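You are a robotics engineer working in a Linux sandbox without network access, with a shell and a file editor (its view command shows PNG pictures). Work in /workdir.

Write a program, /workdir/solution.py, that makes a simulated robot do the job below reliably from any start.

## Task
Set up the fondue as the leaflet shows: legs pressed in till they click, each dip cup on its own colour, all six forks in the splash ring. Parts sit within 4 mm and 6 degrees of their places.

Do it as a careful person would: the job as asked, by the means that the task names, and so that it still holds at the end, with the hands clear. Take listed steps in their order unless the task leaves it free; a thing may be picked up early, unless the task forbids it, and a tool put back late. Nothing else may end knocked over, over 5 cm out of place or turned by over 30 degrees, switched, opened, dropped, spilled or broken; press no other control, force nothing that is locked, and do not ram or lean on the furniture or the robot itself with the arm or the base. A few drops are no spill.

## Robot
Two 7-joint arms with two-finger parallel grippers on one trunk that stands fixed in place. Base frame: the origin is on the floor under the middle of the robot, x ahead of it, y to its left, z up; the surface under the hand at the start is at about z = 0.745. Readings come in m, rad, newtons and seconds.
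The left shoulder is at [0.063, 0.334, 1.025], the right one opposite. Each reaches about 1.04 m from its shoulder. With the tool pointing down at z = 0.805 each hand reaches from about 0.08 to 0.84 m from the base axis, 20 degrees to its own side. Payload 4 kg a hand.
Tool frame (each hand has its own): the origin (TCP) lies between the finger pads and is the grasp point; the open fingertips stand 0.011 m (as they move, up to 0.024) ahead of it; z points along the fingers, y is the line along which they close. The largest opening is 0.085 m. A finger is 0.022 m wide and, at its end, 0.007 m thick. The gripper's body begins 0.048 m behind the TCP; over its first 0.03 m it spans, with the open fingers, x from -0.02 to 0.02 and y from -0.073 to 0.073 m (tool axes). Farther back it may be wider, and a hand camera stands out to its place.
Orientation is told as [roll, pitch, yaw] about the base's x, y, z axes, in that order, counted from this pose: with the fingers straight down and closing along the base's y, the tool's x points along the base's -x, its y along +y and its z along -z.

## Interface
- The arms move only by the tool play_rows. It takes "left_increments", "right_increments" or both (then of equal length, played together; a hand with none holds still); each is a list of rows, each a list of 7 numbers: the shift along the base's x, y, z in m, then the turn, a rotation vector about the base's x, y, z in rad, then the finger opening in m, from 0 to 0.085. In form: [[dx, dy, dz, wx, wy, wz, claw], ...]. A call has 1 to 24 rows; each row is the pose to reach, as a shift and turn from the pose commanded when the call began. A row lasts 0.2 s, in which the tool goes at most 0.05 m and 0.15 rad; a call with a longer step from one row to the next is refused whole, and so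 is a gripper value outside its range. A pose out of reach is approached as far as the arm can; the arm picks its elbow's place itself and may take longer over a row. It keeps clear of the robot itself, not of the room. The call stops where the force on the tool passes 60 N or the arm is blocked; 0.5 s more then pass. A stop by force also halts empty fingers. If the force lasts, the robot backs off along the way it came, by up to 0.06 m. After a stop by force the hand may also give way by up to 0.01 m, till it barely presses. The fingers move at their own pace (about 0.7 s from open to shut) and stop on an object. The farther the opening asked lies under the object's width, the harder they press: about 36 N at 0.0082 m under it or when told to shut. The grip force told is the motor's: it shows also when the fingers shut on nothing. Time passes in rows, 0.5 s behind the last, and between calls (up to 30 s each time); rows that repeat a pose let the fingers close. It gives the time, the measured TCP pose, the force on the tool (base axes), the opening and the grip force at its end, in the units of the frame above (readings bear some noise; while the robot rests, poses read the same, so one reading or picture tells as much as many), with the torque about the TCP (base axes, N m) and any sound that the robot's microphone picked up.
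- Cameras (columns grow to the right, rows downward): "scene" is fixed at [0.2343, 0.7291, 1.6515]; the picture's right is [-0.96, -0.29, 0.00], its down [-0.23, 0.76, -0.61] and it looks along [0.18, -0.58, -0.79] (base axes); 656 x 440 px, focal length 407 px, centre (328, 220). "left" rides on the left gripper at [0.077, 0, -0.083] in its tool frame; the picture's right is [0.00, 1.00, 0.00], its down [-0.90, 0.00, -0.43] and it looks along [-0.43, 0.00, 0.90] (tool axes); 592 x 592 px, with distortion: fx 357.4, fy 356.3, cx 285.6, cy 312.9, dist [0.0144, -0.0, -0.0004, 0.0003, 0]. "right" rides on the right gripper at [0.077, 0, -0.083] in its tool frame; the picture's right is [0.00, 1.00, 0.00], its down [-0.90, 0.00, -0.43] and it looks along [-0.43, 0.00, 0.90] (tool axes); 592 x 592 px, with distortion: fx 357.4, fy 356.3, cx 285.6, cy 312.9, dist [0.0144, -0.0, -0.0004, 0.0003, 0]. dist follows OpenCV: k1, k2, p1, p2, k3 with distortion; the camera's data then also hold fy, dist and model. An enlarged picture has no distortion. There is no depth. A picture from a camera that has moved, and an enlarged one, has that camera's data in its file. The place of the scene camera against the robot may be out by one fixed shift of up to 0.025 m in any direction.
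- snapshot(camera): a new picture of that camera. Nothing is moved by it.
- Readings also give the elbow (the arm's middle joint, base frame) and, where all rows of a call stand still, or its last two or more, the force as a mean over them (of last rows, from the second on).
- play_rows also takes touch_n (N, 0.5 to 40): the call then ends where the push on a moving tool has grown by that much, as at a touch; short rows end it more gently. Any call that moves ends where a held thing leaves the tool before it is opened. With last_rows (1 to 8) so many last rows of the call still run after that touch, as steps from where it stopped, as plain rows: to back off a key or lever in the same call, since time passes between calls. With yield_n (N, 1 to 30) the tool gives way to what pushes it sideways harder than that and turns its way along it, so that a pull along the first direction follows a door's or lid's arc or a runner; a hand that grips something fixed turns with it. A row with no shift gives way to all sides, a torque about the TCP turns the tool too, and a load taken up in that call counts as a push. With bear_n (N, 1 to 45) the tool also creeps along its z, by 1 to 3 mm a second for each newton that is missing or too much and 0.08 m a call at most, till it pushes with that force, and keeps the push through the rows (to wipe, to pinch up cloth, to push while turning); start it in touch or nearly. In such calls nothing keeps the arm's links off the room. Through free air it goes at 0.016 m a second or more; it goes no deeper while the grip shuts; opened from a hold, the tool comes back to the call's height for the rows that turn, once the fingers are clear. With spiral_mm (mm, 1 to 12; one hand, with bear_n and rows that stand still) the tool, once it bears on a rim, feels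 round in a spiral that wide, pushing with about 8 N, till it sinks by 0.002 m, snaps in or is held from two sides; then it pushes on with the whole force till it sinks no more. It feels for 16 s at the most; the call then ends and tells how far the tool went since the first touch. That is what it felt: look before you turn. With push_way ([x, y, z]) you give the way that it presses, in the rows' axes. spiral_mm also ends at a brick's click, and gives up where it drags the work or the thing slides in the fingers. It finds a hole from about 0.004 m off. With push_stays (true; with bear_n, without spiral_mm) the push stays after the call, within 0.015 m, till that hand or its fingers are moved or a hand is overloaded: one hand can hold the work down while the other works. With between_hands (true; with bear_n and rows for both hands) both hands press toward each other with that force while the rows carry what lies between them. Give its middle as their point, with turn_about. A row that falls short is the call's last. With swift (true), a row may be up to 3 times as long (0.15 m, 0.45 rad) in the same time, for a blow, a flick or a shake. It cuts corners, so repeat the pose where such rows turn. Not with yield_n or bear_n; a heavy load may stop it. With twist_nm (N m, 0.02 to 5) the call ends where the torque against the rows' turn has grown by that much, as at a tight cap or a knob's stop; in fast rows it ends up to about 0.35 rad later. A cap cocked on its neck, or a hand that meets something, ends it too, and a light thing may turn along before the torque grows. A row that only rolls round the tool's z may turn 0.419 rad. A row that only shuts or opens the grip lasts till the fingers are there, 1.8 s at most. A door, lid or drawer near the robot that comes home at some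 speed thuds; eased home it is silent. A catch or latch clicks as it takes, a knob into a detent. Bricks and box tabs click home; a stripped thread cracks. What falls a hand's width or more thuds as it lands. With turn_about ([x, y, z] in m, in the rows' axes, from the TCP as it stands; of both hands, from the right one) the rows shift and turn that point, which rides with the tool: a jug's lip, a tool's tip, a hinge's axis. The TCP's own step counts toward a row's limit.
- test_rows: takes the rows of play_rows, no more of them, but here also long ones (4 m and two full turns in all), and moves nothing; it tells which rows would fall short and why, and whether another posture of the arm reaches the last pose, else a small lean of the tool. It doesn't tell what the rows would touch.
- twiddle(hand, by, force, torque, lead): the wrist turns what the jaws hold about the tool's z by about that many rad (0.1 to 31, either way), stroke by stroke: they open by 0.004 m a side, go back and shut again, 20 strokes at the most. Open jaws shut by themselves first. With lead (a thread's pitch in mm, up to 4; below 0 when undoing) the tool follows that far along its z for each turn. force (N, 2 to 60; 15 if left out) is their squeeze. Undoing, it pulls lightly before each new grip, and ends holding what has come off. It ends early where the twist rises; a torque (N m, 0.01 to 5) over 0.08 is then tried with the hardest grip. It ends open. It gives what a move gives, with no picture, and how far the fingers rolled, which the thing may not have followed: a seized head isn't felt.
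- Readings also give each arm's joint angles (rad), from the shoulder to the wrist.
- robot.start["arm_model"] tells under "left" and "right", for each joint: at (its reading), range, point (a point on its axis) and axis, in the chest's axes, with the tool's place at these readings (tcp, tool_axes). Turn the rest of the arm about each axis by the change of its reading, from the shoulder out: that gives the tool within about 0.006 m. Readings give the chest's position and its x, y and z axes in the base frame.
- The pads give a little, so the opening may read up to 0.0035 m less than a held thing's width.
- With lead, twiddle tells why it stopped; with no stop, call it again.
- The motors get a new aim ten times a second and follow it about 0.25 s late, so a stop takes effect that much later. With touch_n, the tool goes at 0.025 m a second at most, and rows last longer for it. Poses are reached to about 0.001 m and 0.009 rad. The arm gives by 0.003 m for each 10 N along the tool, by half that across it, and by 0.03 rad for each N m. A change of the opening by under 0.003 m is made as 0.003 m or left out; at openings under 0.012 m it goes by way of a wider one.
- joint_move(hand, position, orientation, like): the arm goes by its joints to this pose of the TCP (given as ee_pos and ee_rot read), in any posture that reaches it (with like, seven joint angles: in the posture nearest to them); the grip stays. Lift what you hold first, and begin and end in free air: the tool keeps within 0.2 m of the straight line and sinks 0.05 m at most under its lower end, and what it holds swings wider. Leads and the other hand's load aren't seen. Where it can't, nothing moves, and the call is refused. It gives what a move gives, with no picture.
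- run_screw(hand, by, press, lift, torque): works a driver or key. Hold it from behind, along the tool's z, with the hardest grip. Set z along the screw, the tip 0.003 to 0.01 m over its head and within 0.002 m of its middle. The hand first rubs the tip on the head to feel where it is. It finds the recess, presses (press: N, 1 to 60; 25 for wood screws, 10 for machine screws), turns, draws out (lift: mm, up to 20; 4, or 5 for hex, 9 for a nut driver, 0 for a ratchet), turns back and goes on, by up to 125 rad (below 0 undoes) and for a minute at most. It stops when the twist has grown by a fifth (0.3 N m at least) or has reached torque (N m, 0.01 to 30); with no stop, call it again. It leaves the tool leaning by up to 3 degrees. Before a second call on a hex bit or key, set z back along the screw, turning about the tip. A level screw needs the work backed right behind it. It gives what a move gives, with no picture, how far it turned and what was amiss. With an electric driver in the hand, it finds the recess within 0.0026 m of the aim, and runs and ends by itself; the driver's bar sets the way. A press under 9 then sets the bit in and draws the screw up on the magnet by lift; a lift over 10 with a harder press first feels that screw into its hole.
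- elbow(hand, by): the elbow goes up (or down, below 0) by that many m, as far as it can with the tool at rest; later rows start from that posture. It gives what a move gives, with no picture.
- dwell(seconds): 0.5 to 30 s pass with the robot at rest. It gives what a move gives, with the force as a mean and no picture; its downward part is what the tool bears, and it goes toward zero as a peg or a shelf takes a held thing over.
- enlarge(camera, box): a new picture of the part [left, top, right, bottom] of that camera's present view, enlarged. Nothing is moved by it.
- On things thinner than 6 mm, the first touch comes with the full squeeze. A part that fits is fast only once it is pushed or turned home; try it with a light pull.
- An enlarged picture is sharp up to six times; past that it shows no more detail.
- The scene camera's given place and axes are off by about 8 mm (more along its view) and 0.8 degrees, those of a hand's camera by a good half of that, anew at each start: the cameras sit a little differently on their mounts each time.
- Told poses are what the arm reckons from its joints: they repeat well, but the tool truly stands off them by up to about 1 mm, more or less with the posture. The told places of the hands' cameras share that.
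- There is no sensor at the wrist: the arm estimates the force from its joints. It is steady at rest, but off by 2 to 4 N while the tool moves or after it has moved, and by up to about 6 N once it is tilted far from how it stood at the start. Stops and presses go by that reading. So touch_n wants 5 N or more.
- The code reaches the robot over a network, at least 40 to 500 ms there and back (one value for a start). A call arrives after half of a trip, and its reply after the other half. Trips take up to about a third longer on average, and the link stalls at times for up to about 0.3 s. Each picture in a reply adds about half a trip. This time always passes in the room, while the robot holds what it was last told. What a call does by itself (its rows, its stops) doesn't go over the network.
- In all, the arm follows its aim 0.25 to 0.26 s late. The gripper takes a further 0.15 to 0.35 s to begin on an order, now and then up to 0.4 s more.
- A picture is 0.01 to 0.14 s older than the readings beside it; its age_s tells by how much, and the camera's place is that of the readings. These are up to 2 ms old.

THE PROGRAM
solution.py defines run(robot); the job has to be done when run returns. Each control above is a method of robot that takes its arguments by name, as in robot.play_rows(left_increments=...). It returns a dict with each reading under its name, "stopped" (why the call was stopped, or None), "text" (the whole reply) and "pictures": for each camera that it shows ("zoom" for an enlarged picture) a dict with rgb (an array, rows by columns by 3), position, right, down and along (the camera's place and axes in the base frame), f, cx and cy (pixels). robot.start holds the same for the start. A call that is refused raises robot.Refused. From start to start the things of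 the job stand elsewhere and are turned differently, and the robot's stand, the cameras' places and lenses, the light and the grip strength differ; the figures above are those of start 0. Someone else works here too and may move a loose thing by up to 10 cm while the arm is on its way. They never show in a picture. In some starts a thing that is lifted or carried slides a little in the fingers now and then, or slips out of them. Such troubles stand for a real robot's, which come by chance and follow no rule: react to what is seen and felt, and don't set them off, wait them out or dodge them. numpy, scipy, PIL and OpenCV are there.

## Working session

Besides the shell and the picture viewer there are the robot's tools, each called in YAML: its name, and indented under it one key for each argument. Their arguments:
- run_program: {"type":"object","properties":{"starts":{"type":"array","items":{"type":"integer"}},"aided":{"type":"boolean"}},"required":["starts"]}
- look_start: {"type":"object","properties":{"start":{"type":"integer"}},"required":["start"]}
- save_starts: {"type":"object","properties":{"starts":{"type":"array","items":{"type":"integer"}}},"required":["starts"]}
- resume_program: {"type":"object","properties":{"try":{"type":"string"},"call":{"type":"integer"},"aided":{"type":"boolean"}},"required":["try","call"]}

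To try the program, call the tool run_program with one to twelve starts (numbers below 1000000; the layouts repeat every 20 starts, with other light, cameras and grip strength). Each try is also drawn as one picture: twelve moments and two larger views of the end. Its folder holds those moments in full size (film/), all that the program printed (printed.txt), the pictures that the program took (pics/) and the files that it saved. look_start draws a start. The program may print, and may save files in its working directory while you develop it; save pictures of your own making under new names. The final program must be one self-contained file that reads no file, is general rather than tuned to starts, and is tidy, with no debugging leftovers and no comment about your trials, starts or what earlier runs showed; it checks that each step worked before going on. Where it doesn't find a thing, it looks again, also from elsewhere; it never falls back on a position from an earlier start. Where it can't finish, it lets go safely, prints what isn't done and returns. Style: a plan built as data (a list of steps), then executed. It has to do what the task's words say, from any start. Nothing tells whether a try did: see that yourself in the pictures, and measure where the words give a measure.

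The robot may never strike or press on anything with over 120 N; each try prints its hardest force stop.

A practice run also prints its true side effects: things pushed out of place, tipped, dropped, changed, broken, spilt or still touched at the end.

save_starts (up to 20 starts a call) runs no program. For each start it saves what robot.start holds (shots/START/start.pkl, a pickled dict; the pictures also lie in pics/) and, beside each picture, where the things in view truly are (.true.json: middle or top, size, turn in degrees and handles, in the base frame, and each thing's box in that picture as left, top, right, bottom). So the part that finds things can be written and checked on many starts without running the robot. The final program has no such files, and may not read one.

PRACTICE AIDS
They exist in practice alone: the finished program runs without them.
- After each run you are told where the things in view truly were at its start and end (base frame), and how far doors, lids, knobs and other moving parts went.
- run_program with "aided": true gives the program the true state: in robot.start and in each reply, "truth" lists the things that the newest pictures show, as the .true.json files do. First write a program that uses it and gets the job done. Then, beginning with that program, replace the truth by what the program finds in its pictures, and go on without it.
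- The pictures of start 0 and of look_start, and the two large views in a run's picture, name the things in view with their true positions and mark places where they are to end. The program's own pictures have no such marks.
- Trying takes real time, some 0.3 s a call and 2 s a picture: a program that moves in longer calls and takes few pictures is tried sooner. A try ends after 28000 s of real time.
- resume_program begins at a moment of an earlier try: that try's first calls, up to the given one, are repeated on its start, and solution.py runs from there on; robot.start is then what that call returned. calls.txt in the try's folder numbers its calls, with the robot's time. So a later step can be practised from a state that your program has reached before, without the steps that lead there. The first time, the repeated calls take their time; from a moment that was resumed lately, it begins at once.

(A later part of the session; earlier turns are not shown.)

View /tmp/a.png

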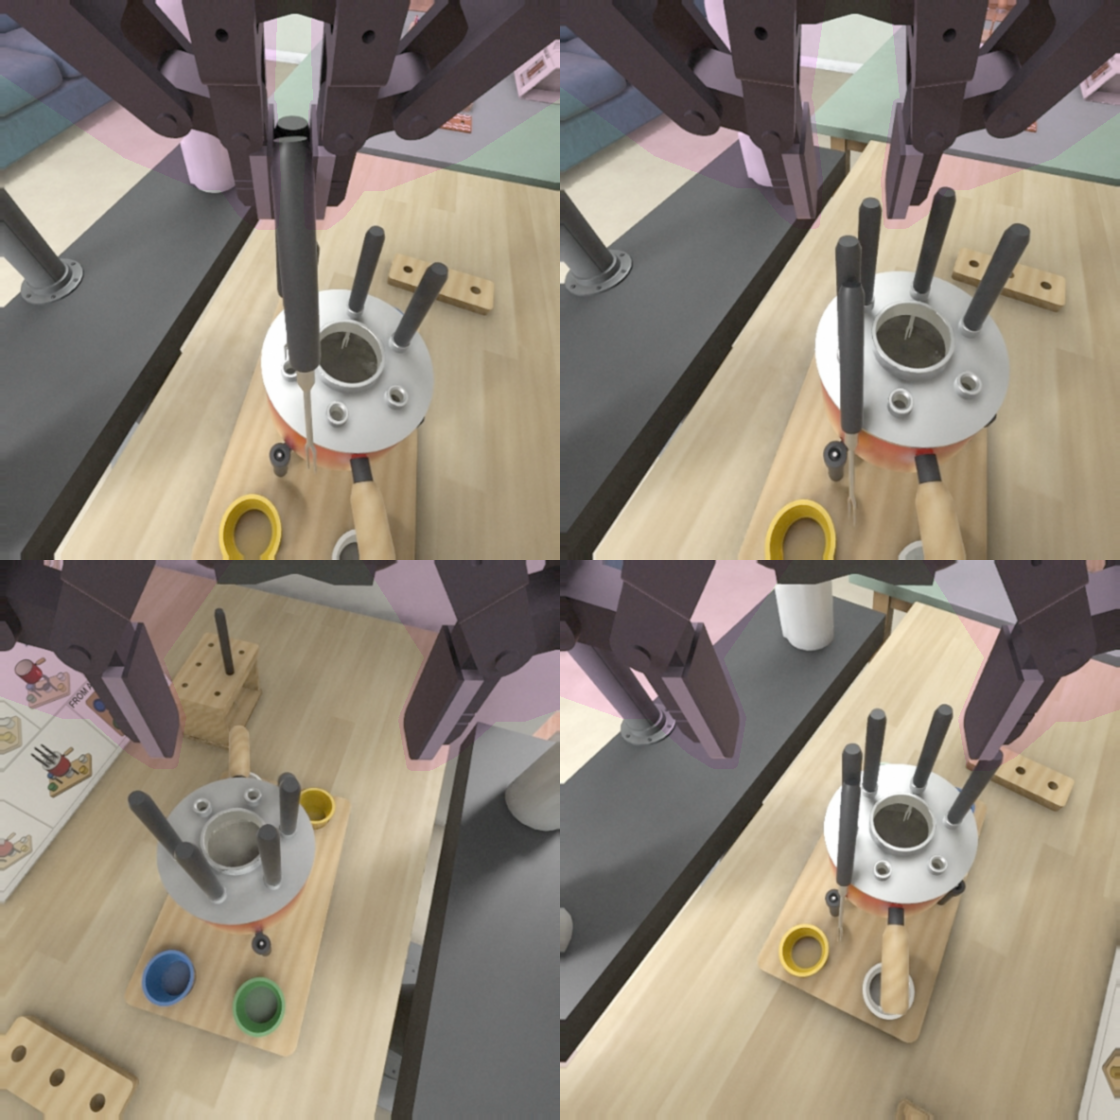

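```bash
cd /workdir && wc -l dev/p*.py && cat dev/p1_base.py dev/p2_parts.py
```

```text
  129 dev/p1_base.py
  169 dev/p2_parts.py
  207 dev/p3_see.py
  138 dev/p4_arm.py
  170 dev/p5_find.py
  105 dev/p5b_stray.py
  331 dev/p6_room.py
  469 dev/p7_job.py
   59 dev/plansim.py
   26 dev/potfloor.py
   26 dev/pothand.py
 1829 total
"""Set up the fondue set as its leaflet shows.

The hand cameras are first calibrated on the board and the table is surveyed. Each part
is then found by fitting its known edges to the pictures, measured again in the hand,
lowered into its seat by feel and checked by eye.
"""
from collections import Counter, namedtuple
from copy import copy
from dataclasses import dataclass, field, replace
from functools import lru_cache
from itertools import permutations, product

import cv2
import numpy as np
from numpy.linalg import inv as inverse
from scipy.ndimage import gaussian_filter, maximum_filter
from scipy.optimize import least_squares
from scipy.spatial.transform import Rotation

MM = 0.001
DEG = np.pi / 180
UP = np.array([0.0, 0.0, 1.0])
TABLE = 0.745


class Failed(Exception):
    """A step did not work out."""


# ---------------------------------------------------------------- poses (4 x 4 matrices)

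def frame(position=(0, 0, 0), axes=np.eye(3)):
    pose = np.eye(4)
    pose[:3, :3], pose[:3, 3] = axes, position
    return pose


def turn(vector):
    return Rotation.from_rotvec(vector).as_matrix()


def upright(x, y, z, yaw=0.0):
    c, s = np.cos(yaw), np.sin(yaw)
    return frame((x, y, z), [[c, -s, 0], [s, c, 0], [0, 0, 1]])


def raised(pose, height):
    return frame((0, 0, height)) @ pose


def carry(pose, points):
    return np.asarray(points) @ pose[:3, :3].T + pose[:3, 3]


def nudge(pose, change, pivot):
    """Shift a pose by change[:3] and turn it by change[3:] about the pivot frame's origin and axes."""
    return pivot @ frame(change[:3], turn(change[3:])) @ inverse(pivot) @ pose


def difference(pose, start):
    """The shift and the rotation vector that lead from start to pose."""
    return pose[:3, 3] - start[:3, 3], Rotation.from_matrix(pose[:3, :3] @ start[:3, :3].T).as_rotvec()


def gap(a, b):
    return np.linalg.norm(a[:2, 3] - b[:2, 3])


def yaw_of(pose):
    return np.arctan2(pose[1, 0], pose[0, 0])


def tilt_of(pose):
    return np.arccos(np.clip(pose[2, 2], -1, 1))


def wrap(angle, period=2 * np.pi):
    return (angle + period / 2) % period - period / 2


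def unit(vectors):
    return vectors / np.maximum(np.linalg.norm(vectors, axis=-1, keepdims=True), 1e-12)


def around(count, radius, first=0.0):
    angles = first + 2 * np.pi * np.arange(count) / count
    return list(zip(radius * np.cos(angles), radius * np.sin(angles)))


def turns(count):
    return [upright(0, 0, 0, 2 * np.pi * index / count) for index in range(count)]


# ---------------------------------------------------------------- the hand

FINGERS_DOWN = np.diag([-1.0, 1.0, -1.0])
CAMERA = frame((0.077, 0, -0.083), unit(np.array([[0, 1, 0], [-0.903, 0, -0.43], [-0.43, 0, 0.903]])).T)
WIDEST = 0.085


def hand_axes(yaw, lean=0.0):
    """Fingers down, turned by yaw, then leant about their closing line toward the camera's side."""
    return turn(yaw * UP) @ turn((0, -lean, 0)) @ FINGERS_DOWN


def fingertip(opening):
    """How far the fingertips stand ahead of the TCP: they swing on links."""
    link = 0.0575
    return link * np.sqrt(1 - (opening / 2 / link - 0.1) ** 2) - 0.0332


def finger_blocks(opening):
    """Convex blocks round the two fingers and their links, as points in the tool frame."""
    pad, tip = opening / 2, fingertip(opening)
    finger = [(0.011, pad, pad + 0.007, tip), (0.011, pad, pad + 0.012, tip - 0.008),
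              (0.011, pad, pad + 0.016, tip - 0.022), (0.011, pad, pad + 0.019, tip - 0.038)]
    links = [(0.014, pad + 0.006, pad + 0.022, tip - 0.028), (0.020, pad, pad + 0.036, tip - 0.048),
             (0.020, 0.004, 0.070, -0.066)]
    return [np.array([(sx * x, side * y, z) for x, inner, outer, z in slices
                      for y in (inner, outer) for sx in (-1, 0, 1)])
            for slices in (finger, links) for side in (-1, 1)]


@lru_cache(maxsize=None)
def hand_points(opening):
    """Points on the outside of the fingers, the gripper's body, the wrist and the camera."""
    body = [(x, y, z) for z in np.arange(-0.08, -0.35, -0.03) for x, y in around(8, 0.045)]
    camera = [(x, y, z) for x, z in ((0.058, -0.072), (0.092, -0.062), (0.105, -0.09)) for y in (-0.02, 0, 0.02)]
    return np.vstack(finger_blocks(opening) + [body, camera])


# ---------------------------------------------------------------- the parts

# Which arc of a circle shows: its middle against the eye's side, and half its length from above and from below.
WHOLE, NEAR, FAR = (0, np.pi, np.pi), (0, 1.35, 1.35), (np.pi, 1.35, 1.35)
TOP, BOTTOM, MOUTH, BASE = (0, np.pi, 1.5), (0, 1.5, np.pi), (0, np.pi, 0), (0, 0, np.pi)


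@dataclass
class Shape:
    """The edges by which a thing is seen, in mm, in its own frame (origin under its axis)."""
    circles: list = field(default_factory=list)  # x, y, z, radius, the arc that shows
    rods: list = field(default_factory=list)     # one end, other end, radius (two if it tapers)
    lines: list = field(default_factory=list)    # one end, other end

    def plus(self, circles):
        return replace(self, circles=self.circles + circles)

    @property
    def round(self):
        """The edges that look the same however the thing is turned."""
        return Shape([circle for circle in self.circles if circle[:2] == (0, 0)],
                     [rod for rod in self.rods if rod[0][:2] == (0, 0)])

    @property
    def marks(self):
        """The edges that tell how the thing is turned."""
        return Shape([circle for circle in self.circles if circle[:2] != (0, 0)],
                     [rod for rod in self.rods if rod[0][:2] != (0, 0)], self.lines)

    def outline(self, eyes, density=1.0):
        """Edge points and their directions (eyes x points x 3) as seen from each eye; no direction if hidden."""
        eyes = np.atleast_2d(eyes) / MM
        points, ways = [], []
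        for x, y, z, radius, (middle, above, below) in self.circles:
            count = max(6, int(density * min(16 + 1.6 * radius, 90) * (1 if max(above, below) > 2 else 0.5)))
            bearing = np.arctan2(eyes[:, 1:2] - y, eyes[:, :1] - x) + middle
            spread = np.where(eyes[:, 2:] > z, above, below)
            angles = bearing + spread * np.linspace(-1, 1, count) * (1 - 1 / count)
            cos, sin = np.cos(angles), np.sin(angles)
            points.append(np.stack([x + radius * cos, y + radius * sin, z + 0 * cos], -1))
            ways.append(np.stack([-sin, cos, 0 * cos], -1) * (spread[..., None] > 0))
        for start, end, *radii in self.rods + [(*line, 0) for line in self.lines]:
            axis = np.subtract(end, start)
            count = max(3, int(density * min(np.linalg.norm(axis) / 2.5, 30)))
            middle, radius = np.linspace(start, end, count), np.linspace(radii[0], radii[-1], count)[:, None]
            side = np.cross(unit(axis), eyes - start)[:, None]
            side, shown = unit(side), np.linalg.norm(side, axis=2, keepdims=True) > 2 * radius
            for sign in (-1, 1) if radii[0] else (1,):
                points.append(middle + sign * radius * side)
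                ways.append(unit(axis + sign * (radii[-1] - radii[0]) * side) * shown)
        return np.concatenate(points, 1) * MM, np.concatenate(ways, 1)


@dataclass(frozen=True, eq=False)
class Kind:
    """A kind of part. Lengths are in mm, in the part's own frame."""
    shape: Shape
    bulk: list               # upright cylinders that enclose it: x, y, radius, bottom, top
    folds: int = 0           # in how many turns about its axis it looks the same; 0 if round
    dark: bool = False
    skin: tuple = (0, 0)     # radius and height of a circle that shows its colour
    width: float = 0         # across the grip
    grip: tuple = (0, 0)     # the lowest and highest level that the pads cover
    wall: float = 0          # radius of the wall that is pinched; 0 if it is taken across its middle
    bearings: tuple = tuple(range(0, 360, 15))  # where a finger may stand, in degrees
    sway: float = 0          # how far it may tilt sideways between the pads, in rad
    level: float = 0         # how high above the table it stands before the job
    holder: float = 0        # height of the rack or block that it then stands in
    entry: float = 13        # how far it sinks into its seat
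    leeway: float = 3.5      # how far off its seat it may be left
    in_hand: Shape = None    # its edges as the hand that holds it sees them, if they differ
    all_round: Shape = None  # its edges from any side, should it fall
    holds: tuple = ()        # levels at which it can then be taken, each with its width there
    lies_at: float = 90      # its tilt when it lies on its side, in degrees

    @property
    def top(self):
        return max(cylinder[4] for cylinder in self.bulk) * MM

    @property
    def core(self):
        return self.bulk[0][2] * MM

    @property
    def middle(self):
        return frame((0, 0, np.mean(self.bulk[0][3:]) * MM))

    @property
    def radius(self):
        return max(np.hypot(x, y) + radius for x, y, radius, _, _ in self.bulk) * MM

    def blocks(self, margin=0):
        return [MM * np.array([(x + dx, y + dy, z) for dx, dy in around(16, radius + margin)
                               for z in (bottom - margin, top + margin)]) for x, y, radius, bottom, top in self.bulk]


def rims(*circles):
    return [(0, 0, *circle) for circle in circles]


def sides(*rods):
    return [((0, 0, bottom), (0, 0, top), *radii) for bottom, top, *radii in rods]


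BOARD_TOP = 21
LEG_SHOULDER = 68
CUP_SEATS = [(122, 50), (-122, 50), (122, -50), (-122, -50)]
LEG_SEATS = around(3, 76, 90 * DEG)
SLEEVES = around(6, 46)
HOLLOWS = [(0, 0, 29.7)] + [(x, y, 22.7) for x, y in CUP_SEATS] + [(x, y, 7.3) for x, y in LEG_SEATS]

HOLLOW = Shape(rims((BOARD_TOP, 22.7, WHOLE)))
BOARD = Kind(
    Shape([(x, y, BOARD_TOP, radius, WHOLE) for x, y, radius in HOLLOWS],
          lines=[((-148, y, BOARD_TOP), (148, y, BOARD_TOP)) for y in (-98, 98)]
          + [((x, -86, BOARD_TOP), (x, 86, BOARD_TOP)) for x in (-160, 160)]),
    bulk=[], folds=1)
BURNER = Kind(
    Shape(rims((33.6, 28.9, WHOLE), (32.7, 25.7, FAR), (34, 26.2, NEAR))),
    bulk=[(0, 0, 29, 0, 34)], skin=(27.6, 33.7), width=58, grip=(18, 34), holds=((22, 58), (12, 58)),
    all_round=Shape(rims((33.6, 28.9, TOP), (33.4, 26, MOUTH), (0.3, 28.7, BOTTOM)), sides((3, 31, 28.9))))
REGULATOR = Kind(
    Shape(rims((10, 29, FAR), (8, 29, NEAR), (20.6, 11.4, WHOLE), (20.6, 13.6, FAR))
          + [(x, y, 10.1, 2.95, WHOLE) for x, y in around(12, 21.6)]),
    bulk=[(0, 0, 29, 0, 10), (0, 0, 14, 10, 21)], folds=12, dark=True, skin=(27, 10),
    width=27.5, grip=(11.8, 21), entry=7, holds=((6, 58),),
    all_round=Shape(rims((10, 29, TOP), (0, 29, BOTTOM), (20.6, 13.6, MOUTH), (20.6, 11.4, MOUTH), (0, 11.4, BASE))))
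LEG = Kind(
    Shape(rims((68, 6.9, WHOLE), (68, 3.5, NEAR), (80, 1.5, WHOLE)), sides((15, 66, 6.9), (69.5, 76, 3.5))),
    bulk=[(0, 0, 7, 0, 68), (0, 0, 3.5, 68, 80)], dark=True, skin=(0, 45),
    width=14, grip=(38, 68), level=4, holder=15.5, holds=((52, 14), (34, 14), (14, 14)),
    in_hand=Shape(rims((68, 6.9, NEAR), (68, 3.5, NEAR), (80, 1.5, WHOLE), (2, 6.9, NEAR)),
                  sides((4, 34, 6.8), (69.5, 76, 3.5))),
    all_round=Shape(rims((68, 6.9, TOP), (1, 6.6, BOTTOM), (80, 1.5, TOP)), sides((4, 66, 6.9), (69.5, 76, 3.5))))
CUP_RIM = Shape(rims((40.2, 26.95, WHOLE), (40.2, 23.45, WHOLE)))
CUP = Kind(
    CUP_RIM, bulk=[(0, 0, 27, 0, 40)], skin=(21, 37), width=53, grip=(25, 40), sway=0.15,
    holds=((30, 52), (12, 45)), lies_at=83, in_hand=CUP_RIM.plus(rims((0, 21.3, NEAR))),
    all_round=Shape(rims((40.2, 26.95, TOP), (40.2, 23.45, MOUTH), (0, 21.7, BOTTOM)),
                    sides((2, 14, 21.9), (18, 38, 22.4, 26.5))))
POT_RING = Kind(
    Shape(rims((11.2, 60.1, FAR), (0.5, 60.1, NEAR), (0, 52, FAR), (9.8, 52, NEAR))
          + [(x, y, z, radius, half) for x, y in LEG_SEATS
             for z, radius, half in ((11.3, 9.5, FAR), (0, 9.5, NEAR), (11.3, 5.6, WHOLE))]),
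    bulk=[(0, 0, 60, 0, 12)] + [(x, y, 9.5, 0, 12) for x, y in LEG_SEATS], folds=3, dark=True, skin=(57, 11.3),
    width=8.5, grip=(2, 12), wall=56, bearings=tuple(lug + off for lug in (90, 210, 330) for off in (35, 60, 85)))
POT_RIM_AND_HANDLE = Shape(
    rims((84.5, 63.7, WHOLE), (84.5, 66.5, WHOLE)),
    rods=[((92, 0, 63.4), (138, 0, 63.4), 10.9)] + 3 * [((70, 0, 63.4), (81, 0, 63.4), 6.9)],
    lines=2 * [((82, -4, 70), (82, 4, 70))])
POT = Kind(
    POT_RIM_AND_HANDLE, bulk=[(0, 0, 67, 0, 85)] + [(x, 0, 13, 51, 74) for x in range(80, 140, 14)], folds=1,
    skin=(65.2, 84.5), width=4.5, grip=(53, 85), wall=65.5, bearings=tuple(range(30, 331, 15)), entry=8, leeway=2.3,
    in_hand=POT_RIM_AND_HANDLE.plus(rims((10.5, 58.3, FAR), (14.8, 63.5, FAR), (13.5, 66.7, NEAR))))
SPLASH_RING = Kind(
    Shape(rims((10, 68, WHOLE), (22.8, 25.75, WHOLE), (22.8, 28.3, FAR))
          + [(x, y, z, radius, WHOLE) for x, y in SLEEVES for z, radius in ((17.2, 4.5), (18.7, 5.9))]),
    bulk=[(0, 0, 68, 0, 10), (0, 0, 29, 10, 23)], folds=6, skin=(60, 10), width=57, grip=(12, 23),
    bearings=tuple(range(30, 360, 60)), entry=8)
FORK = Kind(
    Shape(rims((170, 5, WHOLE), (80, 6.3, NEAR)), sides((84, 162, 6.7))),
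    bulk=[(0, 0, 7, 78, 170), (0, 0, 3.5, 0, 78)], dark=True, skin=(0, 130),
    width=14, grip=(143, 170), level=12, holder=92, entry=78, holds=((145, 14), (120, 14), (95, 14), (50, 3.5)),
    in_hand=Shape(rims((170, 5, WHOLE), (80, 6.3, NEAR), (66.6, 3.4, NEAR)), sides((84, 135, 6.7), (24, 60, 1.72))),
    all_round=Shape(rims((170, 5, TOP), (80, 6.3, BOTTOM)), sides((84, 162, 6.7), (68, 78, 3.4), (24, 64, 1.72))))
LEAFLET = Shape(lines=[((0, -205, 5), (0, 205, 5)), ((48, -195, 88), (48, 195, 88))]
                + [((0, y, 5), (140, y, 247)) for y in (-210.5, 210.5)])
```

```bash
cd /workdir && cat dev/p4_arm.py dev/p6_room.py
```

```text
# ---------------------------------------------------------------- the arms

UPPER_ARM, FOREARM, WRIST = 0.4208, 0.3143, 0.3095
EASY_JOINTS = np.array([(-2.0, 2.0), (-0.7, 1.8), (-1, 1), (0.3, 2.48), (-1.9, 1.9), (0.15, 1.98), (-2.8, 2.9)])
HALF_TURN = np.diag([-1.0, -1.0, 1.0])


def spin_and_bend(spin, bend):
    cs, ss, cb, sb = np.cos(spin), np.sin(spin), np.cos(bend), np.sin(bend)
    return np.array([[cs * cb, -ss, cs * sb], [ss * cb, cs, ss * sb], [-sb, 0, cb]])


class Arm:
    """One arm with its gripper and camera. side is 1 for the left one and -1 for the right."""

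    def __init__(self, robot, readings, name, side):
        self.robot, self.readings, self.name, self.side = robot, readings, name, side
        self.shoulder = np.array([0.06, 0.33 * side, 1.025])
        self.error = np.zeros(3)  # how far the tool stands from where the arm reckons it to be
        self.aim, self.opening, self.mount = self.pose, WIDEST, CAMERA

    @property
    def pose(self):
        axes = Rotation.from_euler("xyz", self.readings[self.name + "_ee_rot"]).as_matrix()
        return frame(self.readings[self.name + "_ee_pos"] + self.error, axes @ FINGERS_DOWN)

    @property
    def width(self):
        return self.readings[self.name + "_gripper_width"]

    @property
    def stopped(self):
        return bool(self.readings["stopped"])

    @property
    def heard_click(self):
        return "snap" in self.readings["text"]

    def posture(self, pose):
        """The joint angles that reach the pose with the elbow straight up, clear of the wall."""
        x, y, z = pose[:3, 3] - WRIST * pose[:3, 2] - self.shoulder
        heading = np.arctan2(y, x)
        bend = (x * x + y * y + z * z - UPPER_ARM ** 2 - FOREARM ** 2) / (2 * UPPER_ARM * FOREARM)
        elbow = np.arccos(np.clip(bend, -1, 1))
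        lift = np.arctan2(np.hypot(x, y), z) - np.arctan2(FOREARM * np.sin(elbow), UPPER_ARM + FOREARM * np.cos(elbow))
        wrist = spin_and_bend(heading, lift + elbow).T @ pose[:3, :3] @ HALF_TURN
        return np.array([-self.side * heading, lift, 0, elbow, self.side * np.arctan2(wrist[1, 2], wrist[0, 2]),
                         np.arccos(np.clip(wrist[2, 2], -1, 1)), self.side * np.arctan2(wrist[2, 1], -wrist[2, 0])])

    def tool_at(self, joints):
        upper = spin_and_bend(-self.side * joints[0], joints[1])
        fore = upper @ spin_and_bend(0, joints[3])
        axes = fore @ spin_and_bend(self.side * joints[4], joints[5]) @ spin_and_bend(self.side * joints[6] + np.pi, 0)
        return frame(self.shoulder + UPPER_ARM * upper[:, 2] + FOREARM * fore[:, 2] + WRIST * axes[:, 2], axes)

    def ease(self, pose):
        """How far (rad) the joints stay from their limits at the pose; below 0 if it is out of reach."""
        joints = self.posture(pose)
        return min((joints - EASY_JOINTS[:, 0]).min(), (EASY_JOINTS[:, 1] - joints).min())

    def within_reach(self, pose):
        """The pose, moved level toward or away from the shoulder till the arm reaches it."""
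        outward = unit((pose[:3, 3] - self.shoulder) * (1, 1, 0))
        for shift in sorted(np.arange(-0.3, 0.15, 0.01), key=abs):
            if self.ease(frame(shift * outward) @ pose) >= 0:
                return frame(shift * outward) @ pose
        return None

    def facing(self, x, y, z, twist=0.4, back=0.0):
        """A pose with the fingers down, turned by twist from the one whose camera looks along the arm."""
        heading = np.arctan2(y - self.shoulder[1], x - self.shoulder[0])
        return self.within_reach(frame((x, y, z), hand_axes(heading + self.side * twist)) @ frame((back, 0, 0)))

    def swing_path(self, start, goal):
        first, last = self.posture(start), self.posture(goal)
        return [self.tool_at(joints) for joints in np.linspace(first, last, 3 + int(np.abs(last - first).max() / 0.05))]

    def swing(self, goal, splits=2):
        """Go to the goal by the joints; in halves if that is refused, and at last in a straight line."""
        angles = Rotation.from_matrix(goal[:3, :3] @ FINGERS_DOWN).as_euler("xyz")
        try:
            self.readings.update(self.robot.joint_move(
                hand=self.name, position=(goal[:3, 3] - self.error).tolist(), orientation=angles.tolist(),
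                like=self.posture(goal).tolist()))
        except self.robot.Refused:
            halfway = self.tool_at((self.posture(self.aim) + self.posture(goal)) / 2)
            return all(self.swing(pose, splits - 1) for pose in (halfway, goal)) if splits else self.move(goal)
        return self.arrived(goal)

    def move(self, goal, step=0.04, **feel):
        """Go straight to the goal in rows of that length. Tells whether it got there."""
        shift, rotation = difference(goal, self.aim)
        count = int(np.ceil(max(np.linalg.norm(shift) / step, np.linalg.norm(rotation) / 0.1, 1)))
        for done in range(0, count, 24):
            rows = [[*(shift * row / count), *(rotation * row / count), self.opening]
                    for row in range(1, min(count - done, 24) + 1)]
            self.readings.update(self.robot.play_rows(**{self.name + "_increments": np.array(rows).tolist()}, **feel))
            if self.stopped:
                break
        return self.arrived(goal)

    def arrived(self, goal):
        there = not self.stopped and np.linalg.norm(self.pose[:3, 3] - goal[:3, 3]) < 4 * MM
        self.aim = goal if there else self.pose
        return there

    def feel_in(self):
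        """From a touch on the rim, feel round for the way in."""
        self.readings.update(self.robot.play_rows(**{self.name + "_increments": [[0, 0, 0, 0, 0, 0, self.opening]] * 4},
                                                  bear_n=10, spiral_mm=4, push_way=[0, 0, -1]))
        self.aim = self.pose

    def grip(self, opening):
        self.opening = min(opening, WIDEST)
        self.move(self.aim)

    def release(self, opening):
        """Open the fingers; the arm then stays where it is, however hard it pressed."""
        self.grip(opening)
        self.aim = self.pose

    def view_of(self, picture):
        """The hand's place is told best by the arm, its axes by the picture."""
        left, _, right = np.linalg.svd(np.array([picture["right"], picture["down"], picture["along"]]).T)
        return View(picture, frame(self.pose[:3, 3], left @ right @ CAMERA[:3, :3].T), self.mount, self.width)

    def look(self):
        return self.view_of(self.robot.snapshot(camera=self.name)["pictures"][self.name])

    def look_closely(self, view, points):
        """An enlarged view of the points, given the plain view from where the hand stands."""
        pixels = np.clip(view.project(points), 0, view.size)
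        side = int(np.clip(np.ptp(pixels, axis=0).max() + 24, 100, min(view.size)))
        corner = np.clip((pixels.min(0) + pixels.max(0) - side) / 2, 0, np.subtract(view.size, side)).astype(int)
        box = [*corner.tolist(), *(corner + side).tolist()]
        return self.view_of(self.robot.enlarge(camera=self.name, box=box)["pictures"]["zoom"])


# ---------------------------------------------------------------- the plan

@dataclass(frozen=True)
class Step:
    """Put one part in its seat. Lengths are in mm."""
    name: str
    kind: Kind
    host: str                 # the part that takes it
    level: float              # height of its foot above the table
    spots: tuple = ((0, 0),)  # where it may go, in the host's frame
    yaw: float = 0.0          # how it is turned against the board
    colour: str = ""
    clicks: bool = False

    @property
    def sort(self):
        return self.kind, self.colour


PLAN = [
    Step("burner cup", BURNER, "board", 8),
    Step("flame regulator", REGULATOR, "burner cup", 35),
    *[Step(f"leg {number}", LEG, "board", 8, tuple(LEG_SEATS), clicks=True) for number in (1, 2, 3)],
    *[Step(f"{colour} dip cup", CUP, "board", 8, tuple(CUP_SEATS), colour=colour) for colour in TINTS],
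    Step("pot ring", POT_RING, "board", 76.7),
    Step("pot", POT, "pot ring", 81.8, yaw=20 * DEG),
    Step("splash ring", SPLASH_RING, "pot", 159.9),
    *[Step(f"fork {number}", FORK, "splash ring", 98.5, tuple(SLEEVES)) for number in range(1, 7)],
]


# ---------------------------------------------------------------- ways to hold a part

@dataclass
class Grasp:
    pose: np.ndarray  # of the tool in the part's frame
    width: float      # of the part between the pads
    opening: float    # of the fingers before and after
    cost: float = 0.0

    @property
    def hand(self):
        return hand_points(self.opening)


@dataclass
class Move:
    """A part, who takes it and how, and where it is set down."""
    cost: float = np.inf
    thing: Thing = None
    arm: Arm = None
    grasp: Grasp = None
    goal: np.ndarray = None
    to_seat: bool = False


def hover_height(kind):
    return kind.entry * MM + 0.025


def look_height(kind):
    return kind.top - kind.grip[0] * MM + 0.04


def lift_height(thing):
    return 0.08 if thing.fallen else max(thing.kind.top + 0.02, 0.06)


def tool_on(contact, axes, width, depth):
    """The tool's pose with its fingertips that deep past the contact point."""
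    return frame(contact - axes[:, 2] * (fingertip(width) - depth), axes)


def usual_grasps(kind):
    """The grasps from above on a standing part, with the pads on its grip."""
    grasps, width = [], kind.width * MM
    leans = DEG * np.array([0, 10, -10, 20, -20, 30])
    bearings = DEG * np.array(kind.bearings if kind.folds else [0])
    for lean, bearing, flip in product(leans, bearings, (1, -1) if kind.wall else (1,)):
        contact = MM * np.array([kind.wall * np.cos(bearing), kind.wall * np.sin(bearing), np.mean(kind.grip)])
        depth = (np.ptp(kind.grip) / 2 * MM - 0.011 * abs(np.sin(lean))) / np.cos(lean)
        tool = tool_on(contact, hand_axes(bearing + flip * np.pi / 2, lean), width, depth)
        handle_out_of_sight = 1 - np.cos(yaw_of(tool)) if kind.folds == 1 else 0
        grasps.append(Grasp(tool, width, width + 0.02, abs(lean) * (8 if kind.wall else 2.5) + handle_out_of_sight))
    return grasps


def rescue_grasps(kind, holds):
    """The grasps across a round part's axis from any direction, for one that has fallen or is hemmed in."""
    grasps = []
    leans, depths, slacks = DEG * np.arange(0, 360, 15), MM * np.array([9, 5, 1, -3.5]), MM * np.array([7, 3])
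    for (rank, (level, width)), lean, depth, slack in product(enumerate(MM * np.array(holds)), leans, depths, slacks):
        bite = depth * abs(np.sin(lean)) + 0.011 * abs(np.cos(lean))
        if bite > 4 * MM:
            tool = tool_on(level * UP, hand_axes(0, lean), width, depth)
            cost = 0.5 * rank + 150 * (9 * MM - depth) + 400 * (7 * MM - slack)
            grasps.append(Grasp(tool, width, max(width, kind.width * MM) + 2 * slack, cost))
    return grasps


def end_grasps(kind):
    """The grasps by both ends, for a leg that lies too close to something for a finger to get between."""
    grasps = []
    for way, lean, aside in product((1, -1), DEG * np.array([0, 15, -15]), MM * np.array([0, 5, -5])):
        axes = turn((0, np.pi / 2, 0)) @ hand_axes(way * np.pi / 2, lean)
        tool = tool_on(np.array([0, aside, kind.top / 2]), axes, kind.top, 4.5 * MM - 0.011 * abs(np.sin(lean)))
        grasps.append(Grasp(tool, kind.top, WIDEST, 3 + 200 * abs(aside)))
    return grasps


# ---------------------------------------------------------------- what stands where

WALL_BESIDE_BOARD = 0.58
TRUNK_FRONT = 0.12
REACH_ACROSS = 0.27  # how far past the board's middle a hand stays clear of the other arm
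AT_SEAT = 0.02
PLAY = 0.6 * MM
FAR_TURNED = 4 * DEG


class Room:
    """The board with what has been put on it, the loose parts and what else is in the way."""

    def __init__(self, board):
        self.board = Thing(BOARD, board)
        self.placed = {"board": self.board}
        self.loose, self.holders, self.seat_colours = [], [], {}
        x, self.middle = board[:2, 3]
        self.wall = self.middle - WALL_BESIDE_BOARD
        self.table = (x - 0.24, x + 0.46, self.wall, self.middle + 0.64)
        self.leaflet = upright(x + 0.27, self.middle, TABLE)

    @property
    def things(self):
        return [*self.placed.values(), *self.loose]

    def known_blocks(self):
        """Convex blocks round the leaflet and the parts that are accounted for."""
        leaflet = [(x, y, z) for x, z in ((0.006, 0.01), (0.155, 0.27), (0.17, 0.01)) for y in (-0.215, 0.215)]
        return [block for thing in self.things for block in thing.blocks()] + [carry(self.leaflet, leaflet)]

    def move_board(self, pose):
        change = pose @ inverse(self.board.pose)
        for thing in self.placed.values():
            thing.pose = change @ thing.pose

    def seat(self, step, spot):
        """Where a part goes. The play in the stack on the board's middle is used to keep it centred."""
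        host, board = self.placed[step.host].pose, self.board.pose
        centring = 0 if any(spot) else np.clip((board - host)[:2, 3] / 2, -PLAY, PLAY)
        base = upright(*host[:2, 3] + centring, TABLE, yaw_of(host if any(spot) else board))
        return base @ upright(*MM * np.array([*spot, step.level]), step.yaw)

    def seats(self, step):
        return [self.seat(step, spot) for spot in step.spots if self.seat_colours.get(spot, "") == step.colour]

    def seat_near(self, step, pose):
        return min(self.seats(step), key=lambda seat: gap(seat, pose))

    def free_seats(self, step):
        taken = [other.pose for other in self.placed.values() if other.kind is step.kind]
        return [seat for seat in self.seats(step) if all(gap(seat, pose) > AT_SEAT for pose in taken)]

    def seats_for(self, step, thing):
        """The free seat that the thing is in already, then the farthest, so that the way to the others stays open."""
        return sorted(self.free_seats(step), key=lambda seat: (gap(seat, thing.pose) > AT_SEAT, -gap(seat, thing.pose)))

    def sits_right(self, step, thing):
        """Whether the thing is well within the task's limits of one of the step's seats."""
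        kind, seat = thing.kind, self.seat_near(step, thing.pose)
        off = np.linalg.norm(carry(thing.pose - seat, (0, 0, kind.top / 2)))
        turned = abs(wrap(yaw_of(thing.pose) - yaw_of(seat), 2 * np.pi / kind.folds)) if kind.folds else 0
        return off < kind.leeway * MM and max(turned, tilt_of(thing.pose)) < FAR_TURNED

    def settle(self, step, thing):
        self.loose.remove(thing)
        self.placed[step.name] = thing

    def missing(self):
        """How many parts of each sort are still needed and not accounted for."""
        needed = Counter(step.sort for step in PLAN if step.name not in self.placed)
        return needed - Counter(thing.sort for thing in self.loose)

    def note_holders(self):
        """Legs and forks that stand in a row tell where their rack and their block are."""
        for thing, other in permutations(self.loose, 2):
            in_row = thing.kind is other.kind and 0.04 < gap(thing.pose, other.pose) < 0.055
            if in_row and thing.kind.holder and not self.in_holder(thing):
                dx, dy, _ = other.middle - thing.middle
                top = TABLE + thing.kind.holder * MM
                self.holders.append(Footprint(*thing.pose[:2, 3], np.arctan2(dy, dx), 0.023, 0.023, 0.002, top))

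    def in_holder(self, thing):
        return any(np.linalg.norm(thing.pose[:2, 3] - holder[:2]) < 4 * MM for holder in self.holders)

    def obstacles(self, but=None):
        board = Footprint(*self.board.pose[:2, 3], yaw_of(self.board.pose), 0.148, 0.086, 0.012, TABLE + BOARD_TOP * MM)
        parts = [footprint for thing in self.things if thing is not but for footprint in thing.footprints()]
        return np.array([board, *self.holders, *parts])

    def clearances(self, points, obstacles):
        """How far each point stays from the obstacles, the leaflet, the wall and the robot's trunk."""
        x, y, yaw, half_length, half_width, radius, top = obstacles.T
        dx, dy, cos, sin = points[:, :1] - x, points[:, 1:2] - y, np.cos(yaw), np.sin(yaw)
        along, across = np.abs(dx * cos + dy * sin) - half_length, np.abs(dy * cos - dx * sin) - half_width
        beside = np.where(np.minimum(along, across) > 0, np.hypot(along, across), np.maximum(along, across)) - radius
        x, y, z = carry(inverse(self.leaflet), points).T
        leaflet = np.max([z * np.sin(30 * DEG) - x * np.cos(30 * DEG), np.abs(y) - 0.215, z - 0.27], 0)
        return np.min([np.maximum(beside, points[:, 2:] - top).min(1, initial=1.0), leaflet,
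                       points[:, 1] - self.wall, points[:, 0] - TRUNK_FRONT], 0)

    def clearance(self, points, obstacles):
        return self.clearances(points, obstacles).min()

    def within_side(self, arm, points):
        return (arm.side * (self.middle - points[..., 1])).max() < REACH_ACROSS

    def awkwardness(self, arm, tool, rise, hand, obstacles):
        """The cost of coming down from rise above to this pose; infinite if it cannot be done."""
        points = carry(tool, hand)
        if tool[2, 2] > -0.45 or abs(tool[2, 1]) > 0.3 or points[:, 2].min() < TABLE + MM:
            return np.inf
        ease = min(arm.ease(tool), arm.ease(raised(tool, rise)))
        if ease < 0 or not self.within_side(arm, carry(tool, [(0, 0, 0), (0, 0, -WRIST)])):
            return np.inf
        room = self.clearance(points, obstacles[obstacles[:, -1] > points[:, 2].min() - 0.7 * MM])
        if room < 0.7 * MM:
            return np.inf
        crossing = max(0, -arm.side * tool[1, 3] - 0.1)
        roll = abs(arm.posture(tool)[6] - arm.posture(arm.aim)[6])
        return (8 * max(0, 1 - room / 0.02) ** 2 + 1.5 * max(0, 1 - ease / 0.3) ** 2 + 12 * crossing + 0.25 * roll
                + 15 * abs(tool[2, 1]) + 6 * max(0, tool[2, 2] + 0.7))

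    def best_goal(self, arm, kind, grasp, goals, obstacles):
        """The handiest of the goals (each a cost and a pose) for a part that is held so, with its whole cost."""
        best = np.inf, None
        for cost, goal in goals:
            if cost < best[0]:
                cost += self.awkwardness(arm, goal @ grasp.pose, hover_height(kind), grasp.hand, obstacles)
                best = (cost, goal) if cost < best[0] else best
        return best

    def best_move(self, arms, thing, grasps, rolls, goals, obstacles, tried=()):
        """The cheapest move to one of the goals, unlike the tried ones. Each grasp may be turned by the rolls."""
        picks = []
        for (index, grasp), roll, arm in product(enumerate(grasps), rolls, arms):
            tool = thing.pose @ roll @ grasp.pose
            if tool[2, 2] < 0 and abs(tool[2, 1]) < 0.3:
                cost = grasp.cost + self.awkwardness(arm, tool, lift_height(thing), grasp.hand, obstacles)
                cost += sum(2 * max(0, 1 - np.abs(tool - before).max()) for used, before in tried if used is arm)
                picks.append((cost, index, arm, roll))
        best, ends = Move(), {}
        for cost, index, arm, roll in sorted(picks, key=lambda pick: pick[0]):
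            if cost >= best.cost:
                break
            grasp = grasps[index]
            if (index, arm) not in ends:
                ends[index, arm] = self.best_goal(arm, thing.kind, grasp, goals, obstacles)
            more, goal = ends[index, arm]
            if cost + more < best.cost:
                best = Move(cost + more, thing, arm, replace(grasp, pose=roll @ grasp.pose), goal @ inverse(roll))
        return best

    def move_to_seat(self, arms, thing, seats, obstacles, tried=()):
        """The best move straight into a seat. Of the parts that have fallen, only legs and forks can make it."""
        kind = thing.kind
        goals = [(20 * rank, seat @ turned) for rank, seat in enumerate(seats) for turned in turns(kind.folds or 24)]
        if thing.fallen:
            grasps = rescue_grasps(kind, kind.holds[:1]) if kind.holder else []
        else:
            grasps = usual_grasps(kind)
        move = self.best_move(arms, thing, grasps, turns(1 if kind.folds else 24), goals, obstacles, tried)
        return replace(move, to_seat=True)

    def move_to_open(self, arms, thing, seats, obstacles, tried):
        """The best move to an open spot: to stand the part up there, or else to lay it ready for that."""
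        kind = thing.kind
        grasps = rescue_grasps(kind, kind.holds) + (end_grasps(kind) if kind is LEG else [])

        def onward(thing, spot, tried=()):
            if kind.holder:
                return self.move_to_seat(arms, thing, seats, obstacles, tried)
            standing = [(0, upright(*spot, TABLE) @ turned) for turned in turns(12)]
            return self.best_move(arms, thing, grasps, turns(24), standing, obstacles, tried)

        for spot in self.open_spots(thing, obstacles):
            move = Move() if kind.holder else onward(thing, spot, tried)
            if move.cost == np.inf:
                lying = []
                for yaw in DEG * np.arange(0, 360, 45):
                    pose = tipped(kind, (*spot, 0), yaw, kind.lies_at * DEG)
                    pose = raised(pose, TABLE - lowest(kind, pose))
                    cost = onward(Thing(kind, pose), spot).cost
                    lying += [(cost, pose @ turned) for turned in turns(2)]
                move = self.best_move(arms, thing, grasps, turns(72), lying, obstacles, tried)
            if move.cost < np.inf:
                return move
        return Move()

    def open_spots(self, thing, obstacles):
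        """The three best places on the bare table: with room round them, in easy reach and near the thing."""
        near_edge = self.table[0] + 0.04
        x, y = np.mgrid[near_edge + 0.1:0.72:0.02, self.wall + 0.18:self.middle + 0.52:0.02]
        points = np.stack([x.ravel(), y.ravel(), np.full(x.size, TABLE)], 1)
        room = self.clearances(points, obstacles + Footprint(0, 0, 0, 0, 0, 0, top=1)).reshape(x.shape)
        score = np.minimum(room, 0.12) - 0.05 * np.hypot(x - thing.middle[0], y - thing.middle[1]) - 0.1 * abs(x - 0.48)
        peaks = np.flatnonzero((score == maximum_filter(score, 7)) & (room > thing.kind.radius + 0.03))
        return points[peaks[np.argsort(-score.ravel()[peaks])[:3]], :2]

    def route(self, arm, goal, points):
        """Two poses, above the hand and above the goal, between which the points pass over everything."""
        obstacles = self.obstacles()

        def room(poses):
            return min(self.clearance(carry(pose, points), obstacles) for pose in poses)

        ends, routes = (arm.aim, goal), []
        for level in TABLE + np.arange(0.10, 0.46, 0.02):
            tops = [arm.within_reach(raised(end, max(0, level - carry(end, points)[:, 2].min()))) for end in ends]
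            if all(top is not None for top in tops):
                spare = min(room(arm.swing_path(*tops)) - min(0.03, room(tops) if level > TABLE + 0.3 else 1), *[
                    room(np.linspace(end, top, 8)) - min(0.03, room([end])) + 2 * MM for end, top in zip(ends, tops)])
                if spare >= 0:
                    return tops
                routes.append((spare, tops))
        spare, tops = max(routes, key=lambda route: route[0], default=(-1, None))
        if spare < -0.02:
            raise Failed("there is no free way for the hand")
        return tops
```

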